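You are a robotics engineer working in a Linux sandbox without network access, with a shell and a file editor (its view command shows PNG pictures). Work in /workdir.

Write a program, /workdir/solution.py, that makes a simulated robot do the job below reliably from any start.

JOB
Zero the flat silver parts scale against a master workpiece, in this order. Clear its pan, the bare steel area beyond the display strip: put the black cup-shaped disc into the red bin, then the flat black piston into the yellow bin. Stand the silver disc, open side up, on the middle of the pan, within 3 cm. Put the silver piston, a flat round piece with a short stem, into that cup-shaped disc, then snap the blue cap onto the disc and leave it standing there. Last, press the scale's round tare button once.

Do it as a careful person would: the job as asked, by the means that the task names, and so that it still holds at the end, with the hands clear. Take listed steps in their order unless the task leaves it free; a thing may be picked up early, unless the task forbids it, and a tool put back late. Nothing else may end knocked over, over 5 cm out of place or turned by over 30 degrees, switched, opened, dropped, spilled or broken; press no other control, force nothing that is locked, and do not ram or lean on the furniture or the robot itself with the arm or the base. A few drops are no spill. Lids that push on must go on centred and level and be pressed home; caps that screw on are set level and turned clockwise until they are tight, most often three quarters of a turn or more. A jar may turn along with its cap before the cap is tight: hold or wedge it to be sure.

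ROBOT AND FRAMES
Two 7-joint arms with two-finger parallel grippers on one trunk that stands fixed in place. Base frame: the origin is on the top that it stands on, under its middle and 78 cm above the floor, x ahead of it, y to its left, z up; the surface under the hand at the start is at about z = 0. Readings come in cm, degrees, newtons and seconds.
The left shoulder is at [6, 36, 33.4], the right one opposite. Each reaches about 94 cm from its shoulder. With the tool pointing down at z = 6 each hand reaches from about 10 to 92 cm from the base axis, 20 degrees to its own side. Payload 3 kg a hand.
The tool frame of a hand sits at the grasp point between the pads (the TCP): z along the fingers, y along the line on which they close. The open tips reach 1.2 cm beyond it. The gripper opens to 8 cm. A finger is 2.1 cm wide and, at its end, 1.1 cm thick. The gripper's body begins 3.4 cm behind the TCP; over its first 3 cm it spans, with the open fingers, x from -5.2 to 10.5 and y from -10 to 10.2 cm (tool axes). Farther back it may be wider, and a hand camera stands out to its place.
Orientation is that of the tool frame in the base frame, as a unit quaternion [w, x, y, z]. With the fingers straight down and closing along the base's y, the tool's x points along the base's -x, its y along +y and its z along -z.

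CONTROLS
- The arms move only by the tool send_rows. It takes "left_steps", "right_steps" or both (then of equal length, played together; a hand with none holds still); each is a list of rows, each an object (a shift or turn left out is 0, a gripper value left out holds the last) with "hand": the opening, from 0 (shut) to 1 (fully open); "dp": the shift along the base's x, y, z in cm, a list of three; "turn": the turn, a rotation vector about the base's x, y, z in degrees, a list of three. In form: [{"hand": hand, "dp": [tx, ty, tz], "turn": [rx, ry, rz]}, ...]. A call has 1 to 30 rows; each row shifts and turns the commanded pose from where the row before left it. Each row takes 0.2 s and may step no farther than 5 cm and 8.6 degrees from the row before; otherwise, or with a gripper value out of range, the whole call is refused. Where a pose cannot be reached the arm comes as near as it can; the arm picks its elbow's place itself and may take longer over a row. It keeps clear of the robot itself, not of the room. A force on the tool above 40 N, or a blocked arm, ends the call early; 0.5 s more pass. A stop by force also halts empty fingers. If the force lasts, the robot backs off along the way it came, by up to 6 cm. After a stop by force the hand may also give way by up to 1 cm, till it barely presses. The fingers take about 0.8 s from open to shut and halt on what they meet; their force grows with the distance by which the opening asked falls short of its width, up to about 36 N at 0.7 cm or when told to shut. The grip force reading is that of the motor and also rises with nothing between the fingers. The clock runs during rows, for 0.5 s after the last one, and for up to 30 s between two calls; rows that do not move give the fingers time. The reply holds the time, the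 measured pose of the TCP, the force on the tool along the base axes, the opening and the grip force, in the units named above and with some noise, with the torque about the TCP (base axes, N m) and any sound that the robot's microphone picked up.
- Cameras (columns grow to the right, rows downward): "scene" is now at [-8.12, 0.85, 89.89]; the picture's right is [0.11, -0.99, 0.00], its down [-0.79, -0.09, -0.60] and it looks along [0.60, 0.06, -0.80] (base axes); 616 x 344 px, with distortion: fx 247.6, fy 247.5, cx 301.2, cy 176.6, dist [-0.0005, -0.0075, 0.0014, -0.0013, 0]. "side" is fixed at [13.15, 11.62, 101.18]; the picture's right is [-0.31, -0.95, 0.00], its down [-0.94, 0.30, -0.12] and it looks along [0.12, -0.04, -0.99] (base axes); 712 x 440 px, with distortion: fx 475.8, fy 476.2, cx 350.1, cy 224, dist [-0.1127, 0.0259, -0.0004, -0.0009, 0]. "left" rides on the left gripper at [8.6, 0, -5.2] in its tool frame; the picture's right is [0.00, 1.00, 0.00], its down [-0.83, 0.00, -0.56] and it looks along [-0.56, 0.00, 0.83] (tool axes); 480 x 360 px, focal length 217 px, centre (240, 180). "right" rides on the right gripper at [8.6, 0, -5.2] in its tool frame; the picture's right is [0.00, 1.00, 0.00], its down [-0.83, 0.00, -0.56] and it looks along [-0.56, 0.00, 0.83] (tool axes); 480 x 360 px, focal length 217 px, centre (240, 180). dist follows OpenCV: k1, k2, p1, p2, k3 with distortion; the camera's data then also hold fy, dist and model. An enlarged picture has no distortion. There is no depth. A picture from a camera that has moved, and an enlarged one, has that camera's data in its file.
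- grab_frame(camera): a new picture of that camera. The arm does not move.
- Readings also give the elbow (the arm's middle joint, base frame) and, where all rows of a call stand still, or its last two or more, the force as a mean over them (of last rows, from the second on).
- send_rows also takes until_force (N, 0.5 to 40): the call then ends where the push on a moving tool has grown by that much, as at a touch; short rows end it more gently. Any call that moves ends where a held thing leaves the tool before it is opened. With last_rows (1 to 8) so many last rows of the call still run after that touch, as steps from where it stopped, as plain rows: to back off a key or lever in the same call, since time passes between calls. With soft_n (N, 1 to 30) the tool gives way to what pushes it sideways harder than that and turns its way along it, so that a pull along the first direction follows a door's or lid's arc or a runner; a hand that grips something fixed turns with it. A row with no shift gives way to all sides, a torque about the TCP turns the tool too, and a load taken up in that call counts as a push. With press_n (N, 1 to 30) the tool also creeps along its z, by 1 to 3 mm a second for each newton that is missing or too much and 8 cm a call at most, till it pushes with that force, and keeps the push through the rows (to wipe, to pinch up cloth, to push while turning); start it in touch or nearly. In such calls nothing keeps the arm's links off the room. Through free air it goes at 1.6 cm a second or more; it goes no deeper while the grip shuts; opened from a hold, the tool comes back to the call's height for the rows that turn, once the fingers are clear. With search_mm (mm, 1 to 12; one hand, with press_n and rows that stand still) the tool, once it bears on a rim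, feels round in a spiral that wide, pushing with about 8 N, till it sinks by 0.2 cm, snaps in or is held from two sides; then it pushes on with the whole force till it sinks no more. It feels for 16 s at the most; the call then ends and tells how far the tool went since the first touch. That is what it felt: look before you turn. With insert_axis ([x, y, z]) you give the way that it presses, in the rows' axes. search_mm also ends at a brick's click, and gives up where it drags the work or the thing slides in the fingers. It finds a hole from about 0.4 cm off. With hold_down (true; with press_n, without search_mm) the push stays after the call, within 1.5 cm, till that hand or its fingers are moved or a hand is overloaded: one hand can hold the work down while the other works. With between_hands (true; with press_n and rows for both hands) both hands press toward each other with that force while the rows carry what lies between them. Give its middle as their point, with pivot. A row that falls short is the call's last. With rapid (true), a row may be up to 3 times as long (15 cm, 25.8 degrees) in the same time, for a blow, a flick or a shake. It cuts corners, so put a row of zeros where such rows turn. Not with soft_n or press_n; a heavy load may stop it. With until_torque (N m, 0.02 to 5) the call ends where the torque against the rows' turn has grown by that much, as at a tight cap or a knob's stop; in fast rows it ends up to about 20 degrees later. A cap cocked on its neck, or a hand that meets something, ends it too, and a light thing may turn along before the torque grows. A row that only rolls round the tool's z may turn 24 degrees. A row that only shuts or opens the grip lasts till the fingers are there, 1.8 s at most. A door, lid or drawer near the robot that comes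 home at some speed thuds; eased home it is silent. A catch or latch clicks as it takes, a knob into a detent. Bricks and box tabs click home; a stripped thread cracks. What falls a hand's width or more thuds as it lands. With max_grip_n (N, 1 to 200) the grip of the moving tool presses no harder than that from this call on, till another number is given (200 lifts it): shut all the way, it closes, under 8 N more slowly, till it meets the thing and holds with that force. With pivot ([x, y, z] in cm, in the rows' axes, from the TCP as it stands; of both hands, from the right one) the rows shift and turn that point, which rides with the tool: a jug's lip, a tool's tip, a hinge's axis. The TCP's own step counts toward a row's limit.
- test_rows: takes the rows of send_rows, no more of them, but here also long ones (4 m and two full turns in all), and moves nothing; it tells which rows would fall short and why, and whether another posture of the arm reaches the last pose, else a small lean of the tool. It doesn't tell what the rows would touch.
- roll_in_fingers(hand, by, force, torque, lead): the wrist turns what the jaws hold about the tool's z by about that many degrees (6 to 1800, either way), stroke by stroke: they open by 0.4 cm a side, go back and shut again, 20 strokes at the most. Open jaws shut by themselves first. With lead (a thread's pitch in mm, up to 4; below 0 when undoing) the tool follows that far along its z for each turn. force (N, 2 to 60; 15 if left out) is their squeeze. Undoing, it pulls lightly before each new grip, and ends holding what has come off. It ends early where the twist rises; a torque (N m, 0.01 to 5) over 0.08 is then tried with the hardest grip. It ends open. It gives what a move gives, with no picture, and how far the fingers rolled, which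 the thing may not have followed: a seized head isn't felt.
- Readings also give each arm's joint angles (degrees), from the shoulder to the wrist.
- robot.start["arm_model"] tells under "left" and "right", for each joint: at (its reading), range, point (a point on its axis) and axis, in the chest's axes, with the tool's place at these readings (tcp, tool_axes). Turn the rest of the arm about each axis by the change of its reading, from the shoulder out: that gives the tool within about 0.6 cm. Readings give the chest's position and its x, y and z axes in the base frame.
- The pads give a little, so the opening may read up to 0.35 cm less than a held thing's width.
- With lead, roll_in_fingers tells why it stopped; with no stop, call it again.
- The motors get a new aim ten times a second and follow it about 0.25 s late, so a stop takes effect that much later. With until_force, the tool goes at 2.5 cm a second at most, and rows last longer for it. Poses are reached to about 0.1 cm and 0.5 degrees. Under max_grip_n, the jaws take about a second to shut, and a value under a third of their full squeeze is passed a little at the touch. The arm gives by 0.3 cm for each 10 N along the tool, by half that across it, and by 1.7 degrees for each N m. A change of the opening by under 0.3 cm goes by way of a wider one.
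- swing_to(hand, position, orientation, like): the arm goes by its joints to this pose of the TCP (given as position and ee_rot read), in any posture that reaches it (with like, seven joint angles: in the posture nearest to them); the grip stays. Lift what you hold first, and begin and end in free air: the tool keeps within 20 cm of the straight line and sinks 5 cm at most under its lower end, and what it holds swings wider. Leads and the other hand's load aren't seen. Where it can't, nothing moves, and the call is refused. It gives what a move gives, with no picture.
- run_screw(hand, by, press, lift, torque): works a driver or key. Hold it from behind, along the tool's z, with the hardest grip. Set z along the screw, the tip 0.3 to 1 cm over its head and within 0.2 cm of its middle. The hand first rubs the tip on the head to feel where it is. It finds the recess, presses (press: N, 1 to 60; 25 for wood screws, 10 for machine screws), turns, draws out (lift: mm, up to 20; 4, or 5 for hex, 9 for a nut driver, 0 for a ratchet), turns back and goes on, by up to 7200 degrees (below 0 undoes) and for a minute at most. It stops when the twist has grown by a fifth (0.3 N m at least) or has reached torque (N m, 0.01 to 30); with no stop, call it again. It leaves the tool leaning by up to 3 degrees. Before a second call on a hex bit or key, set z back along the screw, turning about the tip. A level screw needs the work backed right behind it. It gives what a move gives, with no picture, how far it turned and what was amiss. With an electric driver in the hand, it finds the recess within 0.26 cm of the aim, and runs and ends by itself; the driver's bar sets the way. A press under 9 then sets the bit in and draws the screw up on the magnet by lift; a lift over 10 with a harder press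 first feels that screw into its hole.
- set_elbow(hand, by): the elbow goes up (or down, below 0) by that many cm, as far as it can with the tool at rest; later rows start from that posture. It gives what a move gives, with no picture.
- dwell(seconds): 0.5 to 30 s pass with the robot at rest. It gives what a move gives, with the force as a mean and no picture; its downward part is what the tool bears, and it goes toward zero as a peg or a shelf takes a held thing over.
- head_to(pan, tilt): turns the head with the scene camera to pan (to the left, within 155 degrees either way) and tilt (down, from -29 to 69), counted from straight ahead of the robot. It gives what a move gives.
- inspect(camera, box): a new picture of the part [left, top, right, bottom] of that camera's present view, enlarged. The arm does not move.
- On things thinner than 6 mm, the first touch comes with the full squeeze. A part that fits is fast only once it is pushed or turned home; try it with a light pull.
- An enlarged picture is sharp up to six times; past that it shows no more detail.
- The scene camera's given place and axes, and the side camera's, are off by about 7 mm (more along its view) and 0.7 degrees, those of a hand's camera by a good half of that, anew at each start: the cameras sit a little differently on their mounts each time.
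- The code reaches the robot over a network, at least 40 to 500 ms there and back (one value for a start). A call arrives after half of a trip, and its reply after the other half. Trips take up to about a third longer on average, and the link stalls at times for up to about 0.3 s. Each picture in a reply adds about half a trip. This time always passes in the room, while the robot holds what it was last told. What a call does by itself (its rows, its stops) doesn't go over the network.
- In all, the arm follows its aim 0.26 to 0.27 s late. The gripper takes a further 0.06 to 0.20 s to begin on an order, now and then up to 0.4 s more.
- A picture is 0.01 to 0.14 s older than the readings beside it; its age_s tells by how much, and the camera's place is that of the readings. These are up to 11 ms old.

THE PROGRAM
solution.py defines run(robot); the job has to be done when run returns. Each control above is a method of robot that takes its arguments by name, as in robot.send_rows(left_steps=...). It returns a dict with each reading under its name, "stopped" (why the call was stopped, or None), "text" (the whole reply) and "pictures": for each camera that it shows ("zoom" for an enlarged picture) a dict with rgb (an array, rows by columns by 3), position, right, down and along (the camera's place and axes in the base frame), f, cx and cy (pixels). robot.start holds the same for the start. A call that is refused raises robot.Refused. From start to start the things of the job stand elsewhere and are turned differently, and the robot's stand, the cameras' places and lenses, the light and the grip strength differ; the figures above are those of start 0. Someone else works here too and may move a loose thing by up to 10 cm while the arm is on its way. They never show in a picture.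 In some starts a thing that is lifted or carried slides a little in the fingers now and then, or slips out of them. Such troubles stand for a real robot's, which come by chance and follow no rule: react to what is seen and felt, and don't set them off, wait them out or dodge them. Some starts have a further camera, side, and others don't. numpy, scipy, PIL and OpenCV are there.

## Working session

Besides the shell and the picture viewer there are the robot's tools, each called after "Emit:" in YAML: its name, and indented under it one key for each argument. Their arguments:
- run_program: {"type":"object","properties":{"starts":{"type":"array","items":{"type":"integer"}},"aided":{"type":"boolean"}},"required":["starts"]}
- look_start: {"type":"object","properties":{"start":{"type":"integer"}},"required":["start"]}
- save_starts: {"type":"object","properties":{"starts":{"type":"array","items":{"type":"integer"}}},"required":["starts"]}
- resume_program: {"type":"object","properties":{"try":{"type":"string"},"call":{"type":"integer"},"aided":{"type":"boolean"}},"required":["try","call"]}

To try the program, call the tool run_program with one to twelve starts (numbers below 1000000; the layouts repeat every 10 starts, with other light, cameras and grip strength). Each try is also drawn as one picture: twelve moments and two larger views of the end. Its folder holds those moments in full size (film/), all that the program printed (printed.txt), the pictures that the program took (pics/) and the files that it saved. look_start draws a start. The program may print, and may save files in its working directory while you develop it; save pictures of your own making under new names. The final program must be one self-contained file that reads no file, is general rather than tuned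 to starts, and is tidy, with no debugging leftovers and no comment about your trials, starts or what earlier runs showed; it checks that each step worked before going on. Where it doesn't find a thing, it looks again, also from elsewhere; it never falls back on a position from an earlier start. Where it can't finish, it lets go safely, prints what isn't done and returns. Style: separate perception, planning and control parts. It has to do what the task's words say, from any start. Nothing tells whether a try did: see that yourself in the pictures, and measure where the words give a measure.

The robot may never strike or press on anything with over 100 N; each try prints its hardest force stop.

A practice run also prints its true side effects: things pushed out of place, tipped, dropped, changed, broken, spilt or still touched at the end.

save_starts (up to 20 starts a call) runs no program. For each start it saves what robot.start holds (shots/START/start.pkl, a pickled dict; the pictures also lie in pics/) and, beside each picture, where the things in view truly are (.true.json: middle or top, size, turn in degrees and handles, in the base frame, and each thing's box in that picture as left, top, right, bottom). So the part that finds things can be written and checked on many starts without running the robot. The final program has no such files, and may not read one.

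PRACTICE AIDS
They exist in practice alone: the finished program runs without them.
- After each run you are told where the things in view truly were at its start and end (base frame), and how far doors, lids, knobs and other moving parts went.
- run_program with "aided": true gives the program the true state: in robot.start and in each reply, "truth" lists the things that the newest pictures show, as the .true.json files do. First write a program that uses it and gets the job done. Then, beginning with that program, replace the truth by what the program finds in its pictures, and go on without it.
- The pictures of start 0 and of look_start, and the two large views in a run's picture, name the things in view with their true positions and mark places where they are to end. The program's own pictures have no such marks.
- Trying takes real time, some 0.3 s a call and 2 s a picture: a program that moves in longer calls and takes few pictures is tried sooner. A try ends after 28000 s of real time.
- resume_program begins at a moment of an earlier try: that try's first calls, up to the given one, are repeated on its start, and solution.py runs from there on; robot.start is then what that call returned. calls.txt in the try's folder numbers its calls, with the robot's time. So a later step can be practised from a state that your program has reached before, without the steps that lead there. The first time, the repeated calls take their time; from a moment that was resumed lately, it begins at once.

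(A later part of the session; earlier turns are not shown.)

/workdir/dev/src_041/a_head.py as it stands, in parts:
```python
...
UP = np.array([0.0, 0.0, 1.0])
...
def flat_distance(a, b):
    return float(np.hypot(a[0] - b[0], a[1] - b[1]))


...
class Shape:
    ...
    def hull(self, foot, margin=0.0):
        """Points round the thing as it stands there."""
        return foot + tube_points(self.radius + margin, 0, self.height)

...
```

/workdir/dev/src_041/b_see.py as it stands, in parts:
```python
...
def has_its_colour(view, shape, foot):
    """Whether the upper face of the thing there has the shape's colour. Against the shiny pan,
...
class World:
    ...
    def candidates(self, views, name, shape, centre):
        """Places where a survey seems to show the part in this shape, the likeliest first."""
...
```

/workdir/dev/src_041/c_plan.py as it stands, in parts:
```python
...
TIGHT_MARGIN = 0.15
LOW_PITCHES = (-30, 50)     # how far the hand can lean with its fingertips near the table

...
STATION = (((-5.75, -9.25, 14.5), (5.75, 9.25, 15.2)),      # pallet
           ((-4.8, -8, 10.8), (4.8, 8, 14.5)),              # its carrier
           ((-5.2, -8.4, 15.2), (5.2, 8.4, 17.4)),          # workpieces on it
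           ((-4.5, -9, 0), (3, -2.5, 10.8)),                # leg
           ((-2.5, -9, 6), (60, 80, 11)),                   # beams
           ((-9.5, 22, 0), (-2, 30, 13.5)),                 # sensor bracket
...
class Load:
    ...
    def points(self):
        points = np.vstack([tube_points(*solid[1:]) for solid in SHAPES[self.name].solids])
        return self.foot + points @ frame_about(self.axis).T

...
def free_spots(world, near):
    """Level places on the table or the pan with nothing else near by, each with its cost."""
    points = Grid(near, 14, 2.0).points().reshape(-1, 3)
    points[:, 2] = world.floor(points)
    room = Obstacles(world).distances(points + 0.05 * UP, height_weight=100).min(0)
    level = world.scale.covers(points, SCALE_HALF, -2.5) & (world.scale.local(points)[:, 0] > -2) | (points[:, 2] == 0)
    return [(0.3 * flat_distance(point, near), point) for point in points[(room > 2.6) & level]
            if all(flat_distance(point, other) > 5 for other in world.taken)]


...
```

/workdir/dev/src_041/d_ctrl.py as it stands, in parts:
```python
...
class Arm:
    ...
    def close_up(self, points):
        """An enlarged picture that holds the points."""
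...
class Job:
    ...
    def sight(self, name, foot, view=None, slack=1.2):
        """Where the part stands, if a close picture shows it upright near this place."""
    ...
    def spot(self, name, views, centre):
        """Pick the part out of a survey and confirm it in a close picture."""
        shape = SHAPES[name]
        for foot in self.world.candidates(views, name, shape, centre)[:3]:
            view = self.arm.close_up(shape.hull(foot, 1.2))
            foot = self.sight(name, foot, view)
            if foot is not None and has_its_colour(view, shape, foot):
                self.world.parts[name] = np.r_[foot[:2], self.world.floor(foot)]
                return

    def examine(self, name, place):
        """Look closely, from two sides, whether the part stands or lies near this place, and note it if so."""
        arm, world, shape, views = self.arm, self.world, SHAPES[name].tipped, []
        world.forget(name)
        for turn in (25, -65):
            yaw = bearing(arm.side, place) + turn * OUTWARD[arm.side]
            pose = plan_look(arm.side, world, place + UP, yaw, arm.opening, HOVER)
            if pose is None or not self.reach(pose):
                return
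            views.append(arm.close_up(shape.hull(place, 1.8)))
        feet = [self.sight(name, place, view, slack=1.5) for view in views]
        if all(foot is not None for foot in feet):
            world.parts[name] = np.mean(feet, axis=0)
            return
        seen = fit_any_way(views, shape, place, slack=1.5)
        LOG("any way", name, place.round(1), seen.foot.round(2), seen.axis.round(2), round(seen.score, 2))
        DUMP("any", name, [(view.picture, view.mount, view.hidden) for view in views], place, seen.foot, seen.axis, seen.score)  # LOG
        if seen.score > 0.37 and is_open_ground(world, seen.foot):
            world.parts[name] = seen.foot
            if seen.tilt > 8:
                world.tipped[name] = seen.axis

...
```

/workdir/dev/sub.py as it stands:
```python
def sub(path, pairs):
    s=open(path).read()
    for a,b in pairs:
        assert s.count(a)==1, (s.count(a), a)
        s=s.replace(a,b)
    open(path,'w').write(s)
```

```bash
cd /workdir; sed -n 391,760p src/d_ctrl.py; cat src/z_extra.py; cat dev/tiplog.sh
```

```text
                    self.examine(name, expected)
                continue
            world.parts[name], grasp = foot, grasp.shifted(foot - expected)
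            if grasp.is_free(world, foot):
                self.pick_up(name, grasp)
                return
        raise Setback(f"could not get at the {name}")

    def pick_up(self, name, grasp):
        """From above a standing part: go down, take a last look, and shut the fingers on it."""
        arm, shape, expected = self.arm, SHAPES[name], self.world.parts[name]
        self.approach(grasp, shape.height + FINGER_TIP + 0.6 - shape.grip_height, step=0.5)
        foot = self.sight(name, expected, slack=0.5)
        if foot is None:
            self.back_off(grasp, f"the {name} was no longer under the fingers")
        self.close_on(grasp.shifted(foot - expected))
        arm.load = replace(grasp.load, foot=(foot - arm.point) @ arm.axes * [1, 0, 1], axis=UP @ arm.axes)
        self.world.forget(name)

    def pick_up_tipped(self, name):
        grasp = plan_pickup(self.world, name, self.side_costs())
        LOG("plan tipped", name, grasp and (grasp.side, grasp.pose, round(grasp.load.upright_pitch)))
        self.world.forget(name)
        if grasp is None:
            raise Setback(f"there is no room to pick up the tipped {name}")
        self.use(grasp.side)
        self.arm.grip(grasp.opening)
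        self.travel(grasp.pose.backed(HOVER), onward=grasp.pose)
        self.close_on(grasp)
        self.arm.load = grasp.load

    def approach(self, grasp, short, step):
        goal = grasp.pose.backed(short)
        if self.arm.ease([goal], 4, step) and self.arm.point[2] > goal.point[2] + 0.2:
            self.world.unreached.append((grasp.side, goal))
            self.back_off(grasp, f"the hand met something on its way to the {grasp.load.name}")

    def close_on(self, grasp):
        self.approach(grasp, 0, step=0.25)
        self.arm.grip(0)
        LOG("gripped", grasp.load.name, self.arm.opening, (self.arm.point - grasp.pose.point).round(2))
        if abs(self.arm.opening - grasp.load.width + 0.1) > 0.35:
            self.arm.grip(grasp.opening)
            self.back_off(grasp, f"the fingers did not get hold of the {grasp.load.name}")

    def back_off(self, grasp, reason):
        self.arm.move(grasp.pose.backed(HOVER))
        raise Setback(reason)

    def measure_load(self, also=np.zeros((0, 3))):
        """See how the part sits in the fingers, in a picture that also holds these points; gives the picture."""
        arm, name = self.arm, self.arm.load.name
        shape, (foot, axis) = SHAPES[name], arm.held()
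        picture = arm.close_up(np.vstack([shape.hull(foot, 0.5), shape.hull(foot - MOST_SLIDE * axis), also])).picture
        seen = fit_round(arm.view(picture, with_load=False), shape, foot, axis, slack=1.4, depth=1.2, tilts=[arm.axes[:, 1]])
        DUMP("load", name, picture, arm.mount, arm.point, arm.axes, arm.opening, foot, axis)  # LOG
        LOG("load", name, ((seen.foot - foot) @ arm.axes).round(2), round(seen.tilt, 1), round(seen.score, 2))
        if seen.score < shape.least_score - 0.07:
            raise Setback(f"cannot see how the {name} sits in the fingers")
        arm.load = replace(arm.load, foot=(seen.foot - arm.point) @ arm.axes, axis=seen.axis @ arm.axes)
        return picture

    def carry(self, spots, above=MOST_SLIDE + 0.3, tilt=0):
        """Bring the load to a height over the best of the spots; gives the pose in which it would rest there."""
        arm = self.arm
        for _ in range(ATTEMPTS):
            _, pose = plan_release(arm.side, self.world, arm.load, spots, arm.pose.yaw, tilt)
            if pose is None:
                break
            if self.reach(pose.shifted(above * UP), min(arm.point[2], pose.point[2]) + 0.7, pose):
                return pose
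        raise Setback(f"there is no room to put the {arm.load.name} down")

    def let_go(self):
        arm = self.arm
        arm.load = None
        arm.grip(arm.opening + 1.0)
        arm.move(arm.pose.backed(3))

    def set_down(self, pose):
        """Lower the load until it rests on something, a little below the pose at most, and let go."""
        arm = self.arm
        if not arm.feel(pose.point + 0.8 * UP - arm.point, 3, step=0.3):
            arm.feel(-1.1 * UP, 3)
        LOG("set down", (arm.point - pose.point).round(2), pose)
        name, foot = arm.load.name, arm.held()[0]
        if arm.point[2] > pose.point[2] + MOST_SLIDE + 0.2:
            self.world.taken.append(foot)
            arm.move(arm.pose.shifted(1.5 * UP))
            raise Setback(f"the {name} met something on its way down")
        self.world.parts[name] = np.r_[foot[:2], self.world.floor(foot)]
        self.let_go()

    def put_aside(self, tilt=20):
        """Stand whatever is held on the nearest free place."""
        if self.arm.load:
            self.set_down(self.carry(free_spots(self.world, self.arm.held()[0]), tilt=tilt))

    def insert(self, name, depth, leans):
        """Take a part to the silver disc, lead it `depth` into the bore at one of the leans, and let go."""
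        world, disc = self.world, SHAPES["silver disc"]

        def spots():
            return [(0.0, world.parts["silver disc"] + disc.height * UP)]

        self.take(name, spots)
        arm = self.arm
        for _ in range(ATTEMPTS):
            pose, cup = self.carry(spots()), world.parts["silver disc"]
            picture = self.measure_load(also=cup + tube_points(2.6, 2, 2.5))
            seen = fit_round(arm.view(picture), disc, cup, slack=1.0)
            LOG("cup", (seen.foot - cup).round(3), round(seen.score, 2))
            if seen.score < disc.least_score - 0.1:
                world.forget("silver disc")
                raise Setback("the silver disc is no longer in its place")
            world.parts["silver disc"], mouth = seen.foot, seen.foot + disc.height * UP
            way = plan_entry(arm.side, world, arm.load, mouth, pose.yaw, depth, leans)
            arm.move(way[0])
            blocked = arm.ease(way, 3.5, step=0.14)
            foot = arm.held()[0]
            LOG("entry", name, round(way[0].pitch - way[-1].pitch), (foot - mouth).round(2), arm.readings["stopped"] and arm.readings["stopped"][:18])
            fingers_allow = arm.load.foot @ -arm.load.axis - FINGER_TIP + 0.05
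            if mouth[2] - foot[2] > (0.55 if blocked else 0.3) * min(depth, fingers_allow):
                world.parts["silver disc"] = np.r_[foot[:2], cup[2]]
                return self.let_go()
            arm.move(arm.pose.shifted(1.2 * UP))
        raise Setback(f"the {name} does not go into the silver disc")

    def rest_fingers_over(self, point, opening=0):
        """Bring the fingers over a point that they are to press; gives the pose in which they would touch it."""
        side, pose = plan_press(self.world, point, opening, self.side_costs())
        if pose is None:
            raise Setback("there is no room to press")
        self.use(side)
        self.arm.grip(4)
        self.travel(pose.backed(HOVER), onward=pose)
        return pose

    # ---- the steps of the job ----

    def look_round(self):
        for side in ("right", "left"):
            self.arm = self.arms[side]
            self.arm.move(self.arm.pose.raised_to(32))
        self.use("right")
        self.search(["blue cap", "black disc", "black piston", "silver disc", "silver piston"])

    def is_in_bin(self, name, colour):
        place = self.world.bins[colour]
        self.look_from_above(place.middle, distance=15)
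        self.watch_fixtures()
        place, foot = self.world.bins[colour], self.world.forget(name)
        if foot is not None:
            foot = self.sight(name, foot, slack=2.0)
        if foot is None:
            foot = black_thing_in_bin(self.arm.close_up(place.middle + tube_points(9, 0, BIN_TOP)), place)
        if foot is not None:
            self.world.parts[name] = foot
        return foot is not None and place.covers(foot, BIN_HALF, -0.5)

    def put_in_bin(self, name, colour):
        world = self.world

        def spots():
            return bin_spots(world.bins[colour])

        if (name not in world.parts or world.bins[colour].covers(world.parts[name], BIN_HALF)) and self.is_in_bin(name, colour):
            return
        self.take(name, spots, tilt=20)
        for _ in range(ATTEMPTS):
            planned = world.bins[colour].middle
            pose = self.carry(spots(), BIN_TOP + MOST_SLIDE + 0.3, tilt=20)
            if not self.watch_fixtures() and flat_distance(planned, world.bins[colour].middle) < 1.0:
                LOG("bin pose", pose, self.arm.side)
                self.set_down(pose)
                if self.is_in_bin(name, colour):
                    return
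                break
        raise Setback(f"the {name} is not in the {colour} bin")

    def disc_is_on_pan(self, within):
        """Look whether the silver disc stands on the middle of the pan."""
        self.locate("silver disc", near=self.world.pan_middle())
        self.watch_fixtures()
        off = flat_distance(self.world.parts["silver disc"], self.world.pan_middle())
        return off < within and "silver disc" not in self.world.tipped

    def stand_disc(self):
        world = self.world

        def spots():
            return [(0.0, world.pan_middle())]

        self.take("silver disc", spots)
        for _ in range(ATTEMPTS):
            pose = self.carry(spots())
            self.measure_load()
            if not self.watch_fixtures() and abs(self.arm.load.upright_pitch - pose.pitch) < 6:
                self.set_down(self.arm.load.pose_for(world.pan_middle(), pose.yaw, pose.pitch))
                if self.disc_is_on_pan(1.5):
                    return
                break
        raise Setback("the silver disc is not on the middle of the pan")

    def keep_disc_on_pan(self):
        if not self.disc_is_on_pan(2.2):
            self.stand_disc()

    def look_on_disc(self, name, most_sunk):
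        """Note the part's place if it lies on the silver disc's rim."""
        rim = self.world.parts["silver disc"] + SHAPES["silver disc"].height * UP
        view = self.arm.close_up(SHAPES[name].hull(rim, 1.5))
        seen = fit_round(view, SHAPES[name], rim - 0.2 * UP, slack=1.8, depth=0.5, tilts=np.eye(3)[:2])
        LOG("on disc", name, (seen.foot - rim).round(2), round(seen.tilt, 1), round(seen.score, 2))
        if seen.score > SHAPES[name].least_score + 0.05 and seen.foot[2] > rim[2] - most_sunk:
            self.world.parts[name] = seen.foot
            return seen
        return None

    def press_into_bore(self):
        """Press one finger into the silver disc; gives how far over the disc's foot its tip came to rest."""
        cup, disc = self.world.parts["silver disc"], SHAPES["silver disc"]
        pose = self.rest_fingers_over(cup + disc.height * UP, opening=4)
        arm = self.arm
        arm.move(pose.backed(2.2))
        arm.ease([pose.backed(-1.1)], 3)
        if arm.point[2] < pose.point[2] + 1.0:
            arm.ease([pose.backed(-1.1)], 30)
        height = disc.height + arm.point[2] - pose.point[2]
        LOG("poked", height.round(2), arm.reading("wrist_force"))
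        arm.move(pose.backed(3))
        return height

    def piston_is_seated(self):
        """Look whether the piston lies on the disc's floor. Where that is not seen, feel for its stem,
        which also presses down a piston that has jammed in the bore at a slant."""
        for _ in range(ATTEMPTS):
            self.keep_disc_on_pan()
            cup = self.world.parts["silver disc"]
            seen = fit_round(self.arm.close_up(SHAPES["silver disc"].hull(cup, 0.2)), SEATED_PISTON, cup, slack=0.15)
            LOG("seated", (seen.foot - cup).round(2), round(seen.score, 2))
            if seen.score > SEATED_PISTON.least_score:
                return True
            if self.look_on_disc("silver piston", 0.25):
                return False
            proud = self.press_into_bore() - SEATED_PISTON.face[1]
            if proud < 0.12:
                return proud > -0.2
        return False

    def put_piston_in(self):
        if {"silver piston", "silver disc"} <= set(self.world.parts) or not self.piston_is_seated():
            self.insert("silver piston", 0.6, leans=(20, -20, 15, -15, 10, -10))
            if not self.piston_is_seated():
                raise Setback("the silver piston does not lie in the disc")

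    def cap_is_seated(self):
        """Look whether the cap lies level and centred on the disc, with its plug in the bore."""
        world = self.world
        if "silver disc" in world.parts:
            self.look_from_above(world.parts["silver disc"] + 3 * UP)
            seen = self.look_on_disc("blue cap", 0.8)
            if seen:
                sunk = seen.foot[2] - world.parts["silver disc"][2] < CAP_SEAT + 0.17
                if sunk and seen.tilt < 3.5:
                    world.parts["silver disc"] = np.r_[seen.foot[:2], world.parts["silver disc"][2]]
                return sunk and seen.tilt < 3.5
        self.keep_disc_on_pan()
        return False

    def snap_cap_on(self):
        name, world = "blue cap", self.world
        untouched = {name, "silver disc"} <= set(world.parts) and world.parts[name][2] < CAP_SEAT
        if untouched or not self.cap_is_seated():
            self.insert(name, 0.38, leans=(10, -10))
            if not self.cap_is_seated():
                raise Setback("the blue cap does not lie flat on the disc")
        pose = self.rest_fingers_over(world.parts["silver disc"] + (CAP_SEAT + SHAPES[name].height) * UP)
        arm = self.arm
        arm.grip(0)
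        arm.move(pose.shifted(0.6 * UP))
        for force in (16, 24, 32):
            if not arm.feel(-2.0 * UP, force) or self.heard("snap"):
                break
        LOG("pressed", force, (arm.point - pose.point).round(2), arm.reading("wrist_force"), arm.sounds)
        arm.move(pose.backed(3))
        arm.grip(5)
        if not self.cap_is_seated() or not self.heard("snap"):
            raise Setback("the blue cap has not snapped on")

    def scale_reads_zero(self):
        display = self.world.scale.point(DISPLAY, SCALE_TOP)
        self.look_from_above(display, distance=12)
        self.watch_fixtures()
        return display_reads_zero(self.arm.close_up(display + tube_points(4, 0, 0)), self.world.scale)

    def press_tare(self):
        world, name = self.world, "tare button"
        if not self.tare_clicked:
            button = world.scale.point(TARE_BUTTON, SCALE_TOP)
            pose = self.rest_fingers_over(button + SHAPES[name].height * UP)
            if self.arm.mount is None:
                self.calibrate()
                self.travel(pose.backed(HOVER))
            arm, foot = self.arm, self.sight(name, button)
            if foot is None:
                world.scale = None
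                raise Setback("the tare button is not where it was seen")
            pose = pose.shifted(foot - button)
            arm.grip(0)
            arm.move(pose.shifted(1.2 * UP))
            arm.move(pose.shifted(0.6 * UP))
            arm.sounds.clear()
            arm.send([{"dp": [0, 0, -0.05]}] * 26 + [{"dp": [0, 0, 0.3]}] * 2, until_force=2.5, last_rows=2)
            LOG("tare", arm.readings["stopped"], arm.sounds, (arm.point - pose.point).round(2))
            self.tare_clicked = any("click" in line for line in arm.sounds)
            arm.move(pose.backed(3))
            arm.grip(6)
        if not self.scale_reads_zero():
            raise Setback("the scale does not read zero")

    # ---- the whole job ----

    def attempt(self, step):
        """Do a step, trying again after setbacks; tells whether it was done."""
        for _ in range(ATTEMPTS):
            try:
                if step != self.look_round and self.world.missing():
                    self.search()
                self.put_aside()
                step()
                return True
            except Setback as setback:
                print(f"Setback: {setback}.")
                LOG("SETBACK", setback, self.arm.point, self.arm.readings["clock"])
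        return False

    def lower_and_let_go(self):
        if self.arm.load:
            self.arm.feel(-self.arm.held()[0][2] * UP, 3, step=0.3)
            self.let_go()

    def withdraw(self):
        """Let go of whatever is still held and take the hand clear."""
        for action in (self.put_aside, self.lower_and_let_go, self.park):
            try:
                action()
            except Setback as setback:
                print(f"While withdrawing: {setback}.")

    def run(self):
        steps = (("look round", self.look_round),
                 ("put the black disc into the red bin", lambda: self.put_in_bin("black disc", "red")),
                 ("put the black piston into the yellow bin", lambda: self.put_in_bin("black piston", "yellow")),
                 ("stand the silver disc on the pan", self.stand_disc),
                 ("put the silver piston into the disc", self.put_piston_in),
                 ("snap the blue cap on", self.snap_cap_on),
                 ("press the tare button", self.press_tare))
        undone = [text for text, _ in itertools.dropwhile(lambda step: self.attempt(step[1]), steps)]
        self.withdraw()
        print(f"Not done: {'; '.join(undone)}." if undone else "Done.")


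def run(robot):
    Job(robot).run()

_take = Job.take
_rng = None
_drops = set()
def take(self, name, spots, tilt=0):
    _take(self, name, spots, tilt)
    if name in _drops: return
    _drops.add(name)
    w, arm = self.world, self.arm; rng = np.random.default_rng(int(w.scale.x * 7 + len(_drops) + 1000 * abs(arm.robot.start["pictures"]["scene"]["position"][0])))
    free = free_spots(w, w.pan_middle())
    for k in range(40):
        if rng.random() < 0.45:
            p = w.scale.point((rng.uniform(-6, 6), rng.choice([-1, 1]) * 8.4)); pitch = rng.uniform(0, 30); z = 5.5
        else:
            p = free[rng.integers(len(free))][1]; pitch = rng.uniform(55, 75) if "cap" not in name else 25; z = p[2] + 6.0
        if any(flat_distance(p, f) < 7 for f in w.parts.values()): continue
        pose = Pose(p * [1, 1, 0] + z * UP, bearing(arm.side, p) + rng.uniform(-30, 30), pitch)
        if strain(arm.side, pose) < 3 and Obstacles(w).gaps(pose, tool_points(arm.side, 6, arm.load)).min() > 0.5 and self.reach(pose, 9): break
    arm.load = None; arm.grip(6); arm.robot.dwell(seconds=2)
    arm.move(arm.pose.raised_to(14))
    t = arm.robot.grab_frame(camera=arm.side)
    info = [(x.get("centre"), x.get("tilt")) for x in t["truth"] if x["name"] == name.split()[1] and x["centre"][2] < 9 and all(flat_distance(x["centre"], f) > 2 for f in w.parts.values())]
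    print("DROP", name, info); LOG("DROP", name, info)
    raise Setback("dropped")
Job.take = take
#!/bin/bash
grep "^DROP\|^any\|^plan tipped\|^gripped\|^set down\|^SETBACK\|^TEXT\|^no way\|^UNW" runs/$1/log.txt | sed 's/array//g; s/Pose(point=//g; s/\([0-9]\.[0-9]\)[0-9]*/\1/g; s/  */ /g' | cut -c1-140 | awk '/^any|^plan tipped|TEXT|no way|SETBACK [^d]|^DROP.*[1-9]0?\)/{print; n=2; next} n>0{print; n--}' | head -${2:-40}
```

```bash
cd /workdir; for s in 10 12 19; do echo == $s; bash dev/tiplog.sh 043_start$s 45; done; grep -n "no free\|SETBACK" runs/043_start10/log.txt | head
```

```text
== 10
SETBACK the black piston was no longer under the fingers [36.2 13.2 10.6] 160.4
gripped black piston 0.6 [ 0.0 -0.0 0.0]
DROP black piston [([27.0, -0.4, 0.8], 137)]
SETBACK dropped [26.1 1.8 14.0] 194.6
any way black piston [70.1 -7.2 0. ] [70.1 -5.9 0. ] [ 1. -0.0 -0.0] 0.1
any way black piston [72.4 0.4 0. ] [71.1 0.2 0. ] [0.0 1. 0.0] 0.1
any way black piston [27. -0.2 0. ] [27.1 -0.2 0. ] [0.4 0.3 0.8] 0.2
any way black piston [ 48.4 -21.9 0. ] [ 47.2 -21.8 0. ] [0.1 0.9 0.0] 0.2
SETBACK there is no free place to look from [38.0 19.8 30.1] 307.1
SETBACK there is no free place to look from [38.0 19.8 30.1] 307.1
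SETBACK there is no free place to look from [38.0 19.8 30.1] 307.1
SETBACK there is no free place to look from [38.0 19.8 30.1] 307.1
== 12
DROP black disc [([19.1, 11.5, 1.1], 180)]
SETBACK dropped [21.0 3.4 14.0] 87.8
any way black disc [19.4 11.5 0. ] [19.1 11.3 0. ] [ 0.0 -0.0 -1. ] 0.6
plan tipped black disc ('right', ([19.1, 11.3, 1.8]), yaw=(40.0), pitch=0), 0)
gripped black disc 3.8 [ 0.0 -0.0 -0.1]
set down [ 0. -0.0 0.0] ([28.5, 18.8, 2.2 ]), yaw=(30.0), pitch=(0.0))
any way black piston [61.9 -5.5 0. ] [60.7 -4.5 0. ] [-0. 1. 0.0] 0.1
any way black piston [ 66.6 -20.5 0. ] [ 64.5 -20.7 0. ] [-0.9 0.2 -0.3] 0.0
any way black piston [62.1 -6. 0. ] [60.6 -5.7 0. ] [ 1. 0.0 -0. ] 0.1
gripped black piston 0.6 [0.0 0.0 0.2]
set down [-0.0 0.0 -0.1] ([ 39.9 , -28.6, 3.4]), yaw=(60.0), pitch=(-10.2))
DROP silver disc [([22.6, 4.9, 2.1], 34)]
SETBACK dropped [22.7 3.6 13.9] 339.2
any way silver disc [22.9 5.3 0. ] [22.6 4.8 0. ] [-0. 0.5 0.8] 0.6
plan tipped silver disc ('right', ([22.6 , 4.8, 2.1]), yaw=(90.2), pitch=0), 34)
gripped silver disc 3.9 [-0.0 0.0 -0.0]
set down [ 0.1 0.1 -0.3 ] ([24.6, -0.1, 3.7 ]), yaw=(140.0), pitch=(33.7))
DROP silver piston [([20.4, 6.8, 0.8], 180)]
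SETBACK dropped [20.9 3.5 14.0] 453.7
any way silver piston [20.4 6.7 0. ] [20.4 6.7 0. ] [-0.0 -0.0 -1. ] 0.6
plan tipped silver piston ('left', ([20.4, 6.3, 1.9]), yaw=(-90.0), pitch=-30), 50)
gripped silver piston 2.7 [ 0.0 -0.0 0.0]
SETBACK there is no room to put the silver piston down [20.4 6.3 1.9] 544.6
set down [-0.0 0.0 0.1] ([26.3, 0.0, 3.8]), yaw=(-130.0), pitch=(30.0))
any way silver piston [26.4 -1. 1.8] [26.3 -0.9 1.8 ] [-0.6 -0.2 -0.7] 0.6
plan tipped silver piston ('left', ([26.4, -0.8, 3.9]), yaw=(-161.0), pitch=-25), 50)
gripped silver piston 2.6 [-0.0 -0.1 -0.0]
SETBACK there is no room to put the silver piston down [26.4 -0.9 3.8] 635.1
set down [ 0.0 -0.0 -0.2] ([26.1, -0.2, 3.9]), yaw=(-130.0), pitch=(30.0))
any way silver piston [23.7 -1.4 1.8] [23.8 -1.6 1.8 ] [-0.4 0.3 0.8] 0.5
plan tipped silver piston None
SETBACK there is no room to pick up the tipped silver piston [23.5 -1.4 9.7] 674.0
any way silver piston [23.7 -1.6 1.8] [23.8 -1.6 1.8 ] [-0.4 0.2 0.8] 0.5
plan tipped silver piston None
SETBACK there is no room to pick up the tipped silver piston [23.6 -1.7 9.8] 718.3
any way silver piston [23.7 -1.6 1.8] [23.8 -1.6 1.8 ] [-0.4 0.2 0.8] 0.5
plan tipped silver piston None
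SETBACK there is no room to pick up the tipped silver piston [23.6 -1.6 9.8] 762.0
== 19
DROP black piston [([25.8, 2.3, 0.8], 137)]
SETBACK dropped [25.4 0.1 13.9] 169.4
any way black piston [25.8 1.7 0. ] [25.8 1.9 0. ] [ 0.0 0.6 -0.7] 0.6
plan tipped black piston ('right', ([25.9, 2.4, 1.6]), yaw=(84.6), pitch=0), 0)
gripped black piston 2.6 [-0.1 -0.0 0.0]
set down [-0.0 0.1 -0.2] ([ 38.0, -38.4, 2.2 ]), yaw=(80.0), pitch=(0.0))
DROP silver disc [([29.2, 4.7, 2.0], 90)]
SETBACK dropped [28.6 0.6 14.1 ] 303.9
any way silver disc [28.8 4.4 0. ] [29.1 4.7 0. ] [ 0.4 -0.8 -0.0] 0.3
any way silver disc [28.6 4.9 0. ] [29.2 4.6 0. ] [ 0.4 -0.9 -0. ] 0.3
plan tipped silver disc ('left', ([29.2, 4.6, 2.0 ]), yaw=(-66.5), pitch=-30), 50)
gripped silver disc 3.8 [-0.1 0.2 0.2]
SETBACK there is no room to put the silver disc down [29.0 4.8 2.2] 380.3
set down [-0.1 0.0 0.6] ([25.7, 6.2, 1.7]), yaw=(-150.0), pitch=(30.0))
any way silver disc [25.1 15.8 0. ] [24.8 15.7 0. ] [ 0.2 -0. -0.9] 0.5
plan tipped silver disc ('right', ([24.7, 15.7, 2.0 ]), yaw=(179.4), pitch=-20), 50)
gripped silver disc 3.9 [ 0.1 -0.2 -0.1]
SETBACK there is no room to put the silver disc down [24.8 15.5 1.9] 494.9
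set down [ 0.0 -0.0 0.3] ([25.6 , 13.9, 2.5]), yaw=(40.0), pitch=(30.0))
any way silver disc [27.2 14.6 0. ] [27.0 14.4 0. ] [-0. -0.0 -1. ] 0.4
plan tipped silver disc ('right', ([26.6, 14.3 , 1.9]), yaw=(200.0), pitch=-30), 50)
gripped silver disc 3.8 [-0.0 0.0 -0.0]
SETBACK there is no room to put the silver disc down [26.6 14.3 1.9] 570.1
set down [-0.0 0.0 0.3] ([27.2, 11.5, 2.7]), yaw=(50.0), pitch=(30.0))
any way silver disc [48.6 38.4 0. ] [49.6 39.2 0. ] [ 0.1 -0.7 -0.6] 0.0
any way silver disc [26.8 11.7 0. ] [27.0 11.0 0. ] [-0.6 -0.7 0. ] 0.3
any way silver disc [ 34.7 -15.5 1.8] [ 32.0 -15.3 1.8 ] [ 0. -0.9 -0.3] 0.1
any way silver disc [27.9 10.8 0. ] [27.0 11.0 0. ] [-0.6 -0.7 -0. ] 0.3
any way silver disc [28.2 10.8 0. ] [27.0 11.0 0. ] [-0.6 -0.7 -0.0] 0.3
any way silver disc [ 55.1 -11. 0. ] [56.6 -9.8 0. ] [0. 1. 0.1] 0.0
no way ([37.9, 20.0, 29.9]), yaw=(0.1), pitch=(-15.2)) ([26.2, 44.1, 11.6]), yaw=(120.0), pitch=15)
any way silver disc [27.4 10.8 0. ] [27.0 11.0 0. ] [-0.6 -0.7 -0.0] 0.3
any way silver disc [50.7 11.8 0. ] [48.5 12.1 0. ] [ 0.1 -0.9 -0.4 ] 0.0
SETBACK cannot find the silver disc [50.6 11.6 16.1] 801.6
any way silver disc [28.1 10.8 0. ] [27.0 11.0 0. ] [-0.6 -0.7 -0.0] 0.3
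any way silver disc [ 55.2 -10.9 0. ] [56.5 -9.8 0. ] [0. 0.9 0.1 ] 0.0
any way silver disc [27.4 10.7 0. ] [27.0 11.0 0. ] [-0.6 -0.7 -0.0] 0.3
any way silver disc [50.7 11.8 0. ] [51.0 12.4 0. ] [ 0.3 -0.8 -0.3] 0.0
SETBACK cannot find the silver disc [50.4 11.8 15.8] 932.1
39:SETBACK dropped [30.23  1.74 13.92] 78.6
89:SETBACK the black piston was no longer under the fingers [36.22 13.26 10.66] 160.4
113:SETBACK dropped [26.1   1.82 14.03] 194.6
159:SETBACK there is no free place to look from [38.06 19.88 30.13] 307.1
161:SETBACK there is no free place to look from [38.06 19.88 30.13] 307.1
163:SETBACK there is no free place to look from [38.06 19.88 30.13] 307.1
165:SETBACK there is no free place to look from [38.06 19.88 30.13] 307.1
```

```bash
cd /workdir; sed -n 85,166p runs/043_start10/log.txt | grep -v "^J" | cut -c1-260; grep "^J" runs/043_start10/log.txt | tail -3; cat runs/043_start10/printed.txt | head -30
```

```text
sight black piston [36.44 13.7   1.8 ] -> [36.17 13.29  1.88] 0.58
sight black piston [36.2  13.33  1.8 ] -> [36.04 13.66  1.55] 0.03
SETBACK the black piston was no longer under the fingers [36.22 13.26 10.66] 160.4
plan black piston ('right', Pose(point=array([36.19727396, 13.33215002,  3.77      ]), yaw=(60.0), pitch=(0.0)), 2.6)
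follow red (39.4,31.2,275) 0.34 0.0
scale (31.3,10.3,0) 0.34 (31.3,10.3,0) 0.35
sight black piston [36.2  13.33  1.8 ] -> [35.22 13.24  0.95] 0.03
sight black piston [33.75  5.63  1.8 ] -> [33.69  5.71  2.17] 0.5
survey ((36.19727395867513), (13.332150015594655), 24) (31.3,10.3,0) (59.5,10.0,0) {'red': (39.4,31.3,275), 'yellow': (49.4,-13.7,91)} {'blue cap': [42.1, -1.4, 0.0], 'silver disc': [25.4, 22.9, 0.0], 'silver piston': [48.1, 10.8, 0.0], 'black disc': [39.3, 31
plan black piston ('right', Pose(point=array([33.75751862,  5.61617123,  3.77      ]), yaw=(60.0), pitch=(0.0)), 2.6)
scale (31.3,10.2,0) 0.69 (31.3,10.2,-1) 0.69
sight black piston [33.76  5.62  1.8 ] -> [33.7   5.56  1.88] 0.6
sight black piston [33.72  5.61  1.8 ] -> [33.69  5.6   1.86] 0.63
gripped black piston 0.61 [ 0.06 -0.03  0.02]
DROP black piston [([27.0, -0.4, 0.8], 137)]
SETBACK dropped [26.1   1.82 14.03] 194.6
follow red (39.5,31.3,274) 0.91 0.0
follow yellow (49.4,-13.6,88) 1.0 0.0
scale (31.5,9.9,0) 0.16 (31.5,9.8,1) 0.16
dark area 0.8800000000000001
sight black piston [70.07 -7.18  0.  ] -> [71.35 -5.91 -0.84] 0.13
sight black piston [70.07 -7.18  0.  ] -> [71.26 -6.11  0.21] 0.14
any way black piston [70.1 -7.2  0. ] [70.11 -5.98  0.  ] [ 1.   -0.06 -0.07] 0.16
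survey ((49.17), (-13.68), 24) (31.3,10.2,0) (59.5,10.0,0) {'red': (39.4,31.3,275), 'yellow': (49.5,-13.6,88)} {'blue cap': [42.1, -1.4, 0.0], 'silver disc': [25.4, 22.9, 0.0], 'silver piston': [48.1, 10.8, 0.0], 'black disc': [39.3, 31.6, 0.3]}
sight black piston [72.37  0.42  0.  ] -> [72.12 -1.09  0.57] 0.12
sight black piston [72.37  0.42  0.  ] -> [72.52  1.35  0.22] 0.11
any way black piston [72.4  0.4  0. ] [71.18  0.21  0.  ] [0.01 1.   0.01] 0.16
survey ((57.17), (-19.68), 30) (31.3,10.2,0) (59.5,10.0,0) {'red': (39.4,31.3,275), 'yellow': (49.4,-13.6,88)} {'blue cap': [42.1, -1.4, 0.0], 'silver disc': [25.4, 22.9, 0.0], 'silver piston': [48.1, 10.8, 0.0], 'black disc': [39.3, 31.6, 0.3]}
sight black piston [27.  -0.3  0. ] -> [27.32  0.03 -0.84] 0.31
sight black piston [25.15  8.65  1.8 ] -> [25.35  9.32 -1.43] 0.17
sight black piston [27.  -0.2  0. ] -> [27.93  0.83 -1.43] 0.16
sight black piston [27.  -0.2  0. ] -> [27.03  0.21  0.03] 0.14
any way black piston [27.  -0.2  0. ] [27.1 -0.2  0. ] [0.46 0.36 0.81] 0.27
sight black piston [ 48.4 -21.9   0. ] -> [ 48.73 -22.47  -0.05] 0.06
sight black piston [ 48.4 -21.9   0. ] -> [ 48.61 -20.35   0.48] 0.07
any way black piston [ 48.4 -21.9   0. ] [ 47.22 -21.87   0.  ] [0.1  0.99 0.05] 0.21
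survey (31, 0, 28) (31.4,10.2,-1) (59.5,10.0,0) {'red': (39.4,31.1,275), 'yellow': (49.4,-13.6,88)} {'blue cap': [42.1, -1.4, 0.0], 'silver disc': [25.4, 22.9, 0.0], 'silver piston': [48.1, 10.8, 0.0], 'black disc': [39.3, 31.6, 0.3]}
sight black piston [66.9 14.1  0. ] -> [69.09 14.99 -3.82] 0.32
survey (53, 4, 36) (31.4,10.2,-1) (59.5,10.0,0) {'red': (39.4,31.3,276), 'yellow': (49.4,-13.6,89)} {'blue cap': [42.1, -1.4, 0.0], 'silver disc': [25.4, 22.9, 0.0], 'silver piston': [48.1, 10.8, 0.0], 'black disc': [39.3, 31.6, 0.3]}
sight black piston [45.3 49.4  0. ] -> [45.33 49.57 -0.13] 0.43
survey (38, 20, 30) (31.3,10.3,0) (59.5,10.0,0) {'red': (39.4,31.4,275), 'yellow': (49.3,-13.7,90)} {'blue cap': [42.1, -1.4, 0.0], 'silver disc': [25.4, 22.9, 0.0], 'silver piston': [48.1, 10.8, 0.0], 'black disc': [39.3, 31.6, 0.3], 'black piston': [45.3, 49
plan black piston None
SETBACK there is no free place to look from [38.06 19.88 30.13] 307.1
plan black piston None
SETBACK there is no free place to look from [38.06 19.88 30.13] 307.1
plan black piston None
SETBACK there is no free place to look from [38.06 19.88 30.13] 307.1
plan black piston None
SETBACK there is no free place to look from [38.06 19.88 30.13] 307.1
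J right [51, 23, 7, 90, 10, 75, 54] [38.1, 19.9, 30.1]
J right [16, -52, -30, 144, -23, 86, 17] [34.5, -49.9, 41.2]
J right [14, -50, -37, 139, -27, 85, 11] [34.3, -57.0, 42.1]
DROP black disc [([29.9, -0.3, 1.1], 0)]
Setback: dropped.
Setback: the black piston was no longer under the fingers.
DROP black piston [([27.0, -0.4, 0.8], 137)]
Setback: dropped.
Setback: there is no free place to look from.
Setback: there is no free place to look from.
Setback: there is no free place to look from.
Setback: there is no free place to look from.
Not done: put the black piston into the yellow bin; stand the silver disc on the pan; put the silver piston into the disc; snap the blue cap on; press the tare button.
```

```bash
cd /workdir; cat dev/ld.py; cat dev/tplan.py; cat dev/tipset.py; cat dev/summ.sh; cat dev/sub.py
```

```text
import pickle,glob,sys
import numpy as np
def LOG(*a): pass
def DUMP(*a): pass
for f in ('a_head.py','b_see.py','c_plan.py','d_ctrl.py'): exec(open('/workdir/src/'+f).read())
def dumps(run):
    out=[]
    try:
        with open(f'/workdir/runs/{run}/dump.pkl','rb') as f:
            while True:
                try: out.append(pickle.load(f))
                except EOFError: break
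    except FileNotFoundError: pass
    return out
exec(open('/workdir/dev/ld.py').read())
import json,time
def truth(n):
    T={}
    for f in glob.glob(f'/workdir/shots/{n}/pics/*.true.json'):
        for t in json.load(open(f))['things']:
            c=t.get('centre') or t.get('top'); nm=t['name']
            if nm=='disc' and c[2]<6: nm='black disc' if t['size'][2]<2.3 else 'silver disc'
            elif nm=='piston' and c[2]<6: nm='black piston' if c[2]>2 else 'silver piston'
            elif nm=='cap': nm='blue cap'
            T[nm]=t
    return T
def world_of(n):
    T={**truth(n+10),**truth(n)}; w=World()
    p=T['parts scale pan']['top']; w.scale=Place(p[0]-1.8,p[1],0)
    p=T['pallet plate']['centre']; w.pallet=Place(p[0],p[1],0)
    for c,k in (('red','rejects bin'),('yellow','pistons bin')):
        w.bins[c]=Place(*T[k]['centre'][:2],T[k]['yaw'])
    for k in SHAPES:
        if k in T: w.parts[k]=np.array([*T[k]['centre'][:2],T[k]['foot_top_z'][0]])
    return w
def f(p): return 'None' if p is None else f"({p.point[0]:.0f},{p.point[1]:.0f},{p.point[2]:.1f} y{p.yaw:.0f} p{p.pitch:.0f})"
if __name__=='__main__':
  for n in map(int,sys.argv[1:]):
    try: w=world_of(n)
    except KeyError as e: print(n,'missing',e); continue
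    t0=time.time(); cur='right'; out=[plan_camera_check('right',w,6,[])[0]]
    for name,spots,tilt,ab in (('black disc',lambda:bin_spots(w.bins['red']),20,6.9),('black piston',lambda:bin_spots(w.bins['yellow']),20,6.9),('silver disc',lambda:[(0,w.pan_middle())],0,1.9),('silver piston',lambda:[(0,w.pan_middle()+2.5*UP)],0,1.9),('blue cap',lambda:[(0,w.pan_middle()+2.5*UP)],0,1.9)):
        if name not in w.parts: out.append(name+' unknown'); continue
        G=plan_grasp(w,name,spots(),tilt,{s:3.0*(s!=cur) for s in SHOULDERS}); side,g=(G.side,G.pose) if G else (None,None)
        if side is None: out.append(name+' NO GRASP'); del w.parts[name]; continue
        cur=side; load=planned_load(name,g.pitch); del w.parts[name]
        c,r=plan_release(side,w,load,spots(),g.yaw,tilt)
        route=next(plan_routes(side,w,SHAPES[name].grip_width,load,g,r.shifted(ab*UP),min(g.point[2],r.point[2])+.7),None)
        out.append(f"{side[0]}{f(g)}>{f(r)} top {'NOWAY' if not route else round(max(p.point[2] for p in route),1)}")
        if name=='silver disc': w.parts[name]=w.pan_middle()
    s,p=plan_press(w,w.scale.point(TARE_BUTTON,2.05),0,{s:3.0*(s!=cur) for s in SHOULDERS})
    print(n,round(time.time()-t0),' | '.join(out),'| tare',s,f(p))
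exec(open('/workdir/dev/ld.py').read())
def tipset():
    out=[]
    for r in (10,11,15,17,19):
        for d in dumps(f'038_start{r}'):
            if d[0]=="load": continue
            name,t,views,centre,far,near,p,fix,parts=d
            w=World(); w.scale,w.pallet=Place(*fix[0]),Place(*fix[1]); w.bins={'red':Place(*fix[2]),'yellow':Place(*fix[3])}; w.parts=dict(parts)
            out.append(dict(name=name,t=t,views=[View(*v) for v in views],centre=centre,far=View(*far),near=View(*near),p=p,w=w,r=r))
    return out
#!/bin/bash
for d in runs/$1_*; do echo "== $d"; grep -E "^(entry|SETBACK|TEST|no way|UNWIND|poked|pressed|tare|seated|TEXT)" $d/log.txt | cut -c1-${2:-210}; done
def sub(path, pairs):
    s=open(path).read()
    for a,b in pairs:
        assert s.count(a)==1, (s.count(a), a)
        s=s.replace(a,b)
    open(path,'w').write(s)
```

```bash
cd /workdir; grep -h "^any way" runs/04[0-3]*/log.txt runs/039*/log.txt | awk '{print $NF, $0}' | sort -n | cut -c1-120 | awk '$1>0.2' | head -70
```

```text
0.21 any way black piston [ 48.4 -21.9   0. ] [ 47.22 -21.87   0.  ] [0.1  0.99 0.05] 0.21
0.25 any way silver disc [ 54.8 -19.6   0. ] [ 54.18 -19.89   0.  ] [-0.03 -1.    0.06] 0.47 0.25
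0.25 any way silver disc [45.8 53.1  0. ] [46.17 53.78  0.  ] [-0.51  0.09  0.86] 0.27 0.25
0.27 any way black disc [43.9 -9.9  0. ] [ 44.51 -10.85   0.  ] [-0.96  0.25  0.13] 0.23 0.27
0.27 any way black piston [27.  -0.2  0. ] [27.1 -0.2  0. ] [0.46 0.36 0.81] 0.27
0.27 any way black piston [69.  10.6  0. ] [70.64 10.69  0.  ] [ 0.87 -0.49 -0.09] 0.05 0.27
0.27 any way silver disc [ 49.  -22.9   0. ] [ 49.09 -22.88  -0.  ] [0.04 0.99 0.14] 0.42 0.27
0.27 any way silver disc [51.9 48.7  0. ] [51.4  47.22  0.  ] [-0.34  0.83  0.45] 0.21 0.27
0.27 any way silver piston [39.3  7.7  1.8] [39.23  7.8   1.8 ] [-0.02  0.69 -0.72] 0.61 0.27
0.28 any way black disc [66.2  5.3  0. ] [65.23  6.12  0.  ] [ 0.96 -0.01  0.27] 0.3 0.28
0.3 any way black disc [44.3 -9.6  0. ] [ 44.65 -11.4    0.  ] [-0.85 -0.45  0.27] 0.23 0.3
0.31 any way silver disc [28.1 10.8  0. ] [27.01 11.04  0.  ] [-0.63 -0.78 -0.04] 0.31
0.33 any way black piston [ 38.1 -11.    0. ] [ 38.13 -10.77   0.  ] [-0.6  -0.09  0.8 ] 0.52 0.33
0.35 any way silver disc [27.4 10.7  0. ] [27.01 11.09  0.  ] [-0.64 -0.77 -0.01] 0.35
0.35 any way silver disc [27.4 10.8  0. ] [27.03 11.07  0.  ] [-0.64 -0.77 -0.01] 0.35
0.35 any way silver disc [27.9 10.8  0. ] [27.02 11.06  0.  ] [-0.63 -0.77 -0.  ] 0.35
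0.35 any way silver disc [28.2 10.8  0. ] [27.02 11.08  0.  ] [-0.64 -0.77 -0.01] 0.35
0.36 any way silver disc [26.8 11.7  0. ] [27.02 11.07  0.  ] [-0.64 -0.77  0.  ] 0.36
0.37 any way silver disc [28.6  4.9  0. ] [29.21  4.67  0.  ] [ 0.4  -0.92 -0.  ] 0.37
0.37 any way silver disc [28.8  4.4  0. ] [29.12  4.78  0.  ] [ 0.46 -0.89 -0.08] 0.37
0.37 any way silver disc [36.   8.9  0. ] [35.23  8.37  0.  ] [-0.05 -1.    0.09] 0.47 0.37
0.4 any way silver disc [38.5  3.   1.8] [39.71  5.65  1.8 ] [-0.79  0.   -0.61] 0.59 0.4
0.46 any way silver disc [27.2 14.6  0. ] [27.07 14.45  0.  ] [-0.   -0.02 -1.  ] 0.46
0.47 any way silver disc [34.5  8.6  0. ] [35.18  8.35  0.  ] [-0.04 -1.    0.08] 0.49 0.47
0.47 any way silver disc [53.7 50.6  0. ] [54.44 49.02  0.  ] [-0.87 -0.18 -0.45] 0.19 0.47
0.48 any way silver disc [34.8  8.6  0. ] [35.15  8.67 -0.  ] [-0.07  0.99  0.11] 0.38 0.48
0.49 any way black disc [36.5  8.4  1.8] [36.59  7.91  1.8 ] [0.01 1.   0.01] 0.5 0.49
0.49 any way silver disc [34.5  8.6  0. ] [35.17  8.34  0.  ] [-0.05 -1.    0.08] 0.5 0.49
0.51 any way silver disc [25.1 15.8  0. ] [24.86 15.78  0.  ] [ 0.25 -0.   -0.97] 0.51
0.53 any way silver disc [ 35.9 -10.7   0. ] [ 34.57 -10.5    0.  ] [ 0.05 -1.   -0.01] 0.53
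0.54 any way silver piston [23.7 -1.6  1.8] [23.84 -1.67  1.8 ] [-0.45  0.28  0.85] 0.54
0.55 any way silver piston [23.7 -1.6  1.8] [23.85 -1.68  1.8 ] [-0.44  0.27  0.85] 0.55
0.56 any way silver piston [23.7 -1.4  1.8] [23.86 -1.68  1.8 ] [-0.41  0.3   0.86] 0.56
0.58 any way black piston [72.4  0.3  0. ] [73.85 -0.1  -0.  ] [0.04 1.   0.01] 0.38 0.58
0.61 any way black disc [19.4 11.5  0. ] [19.18 11.35  0.  ] [ 0.01 -0.01 -1.  ] 0.61
0.61 any way silver disc [22.9  5.3  0. ] [22.62  4.88  0.  ] [-0.    0.56  0.83] 0.61
0.61 any way silver piston [26.4 -1.   1.8] [26.36 -0.9   1.8 ] [-0.66 -0.23 -0.71] 0.61
0.61 any way silver piston [39.7 13.8  0. ] [39.99 14.09  0.  ] [-0.02 -0.7  -0.71] 0.61
0.62 any way black piston [25.8  1.7  0. ] [25.86  1.91  0.  ] [ 0.06  0.62 -0.78] 0.62
0.65 any way silver piston [20.4  6.7  0. ] [20.43  6.74  0.  ] [-0.02 -0.02 -1.  ] 0.65
0.68 any way black disc [28.4 -5.7  1.8] [29.03 -5.44  1.8 ] [-0.01 -0.99  0.13] 0.62 0.68
0.72 any way black piston [ 74.6 -11.6   0. ] [ 74.28 -11.01   0.  ] [ 0.56  0.6  -0.57] 0.12 0.72
0.73 any way black disc [44.6 -9.4  0. ] [ 44.5  -10.89  -0.  ] [-0.93  0.34  0.14] 0.22 0.73
0.75 any way silver disc [22.8 24.1  0. ] [22.25 24.04  0.  ] [-0.27 -0.96  0.06] 0.54 0.75
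0.79 any way black disc [54.2  2.7  0. ] [53.21  1.16 -0.  ] [ 0.3  -0.12  0.95] 0.13 0.79
0.86 any way silver disc [ 54.3 -10.7   0. ] [55.18 -8.9  -0.  ] [0.02 0.99 0.14] 0.43 0.86
0.99 any way silver disc [45.8 48.7  0. ] [45.75 48.5  -0.  ] [-0.87  0.15  0.47] 0.28 0.99
1.08 any way black disc [44.9 42.5  0. ] [45.47 42.22 -0.  ] [-0.12 -0.14  0.98] 0.3 1.08
1.16 any way black disc [61.9 14.4  0. ] [60.91 14.13 -0.  ] [ 0.81 -0.01  0.59] 0.56 1.16
1.43 any way black disc [38.2 16.4  1.8] [36.4 15.6  1.8] [0.77 0.01 0.63] 0.31 1.43
1.5 any way silver disc [24.2 47.3  0. ] [24.17 46.92  0.  ] [ 0.13  0.02 -0.99] 0.64 1.5
1.81 any way black disc [44.2 -9.7  0. ] [ 43.96 -10.97   0.  ] [-0.52  0.06  0.85] 0.26 1.81
```

```bash
cd /workdir; cat > /tmp/e.py <<'EOF'
exec(open('/workdir/dev/sub.py').read())
sub('/workdir/src/c_plan.py', [
("LOW_PITCHES = (-30, 50) ", "LOW_PITCHES = (-50, 30) "),
("""    return [(0.3 * flat_distance(point, near), point) for point in points[(room > 2.6) & level]
            if all(flat_distance(point, other) > 5 for other in world.taken)]
""", """    return [(0.3 * flat_distance(point, near) - gap, point) for point, gap in zip(points[level], room[level])
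            if gap > 2.6 and all(flat_distance(point, other) > 5 for other in world.taken)]


def is_in_station(world, place):
    \"\"\"Whether a place lies inside the conveyor's leg or one of its fittings.\"\"\"
    local = world.pallet.local(place + UP)
    return any((lower < local).all() and (local < upper).all() for lower, upper in STATION)
"""),
])
sub('/workdir/src/d_ctrl.py', [
("""        for foot in self.world.candidates(views, name, shape, centre)[:3]:
            view = self.arm.close_up(shape.hull(foot, 1.2))
            foot = self.sight(name, foot, view)
            if foot is not None and has_its_colour(view, shape, foot):
""", """        for foot in self.world.candidates(views, name, shape, centre)[:3]:
            view = self.arm.close_up(shape.hull(foot, 1.2))
            foot = self.sight(name, foot, view)
            if foot is not None and has_its_colour(view, shape, foot) and not is_in_station(self.world, foot):
"""),
("seen.score > 0.37 and", "seen.score > 0.3 and"),
])
EOF
python /tmp/e.py; grep -n "world.scale and name not in" src/d_ctrl.py; grep -n "look_from_above" src/d_ctrl.py
```

```text
295:                if world.scale and name not in world.parts:
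321:    def look_from_above(self, point, distance=HOVER + 2):
331:            self.look_from_above(foot + SHAPES[name].height * UP)
540:        self.look_from_above(place.middle, distance=15)
651:            self.look_from_above(world.parts["silver disc"] + 3 * UP)
683:        self.look_from_above(display, distance=12)
```

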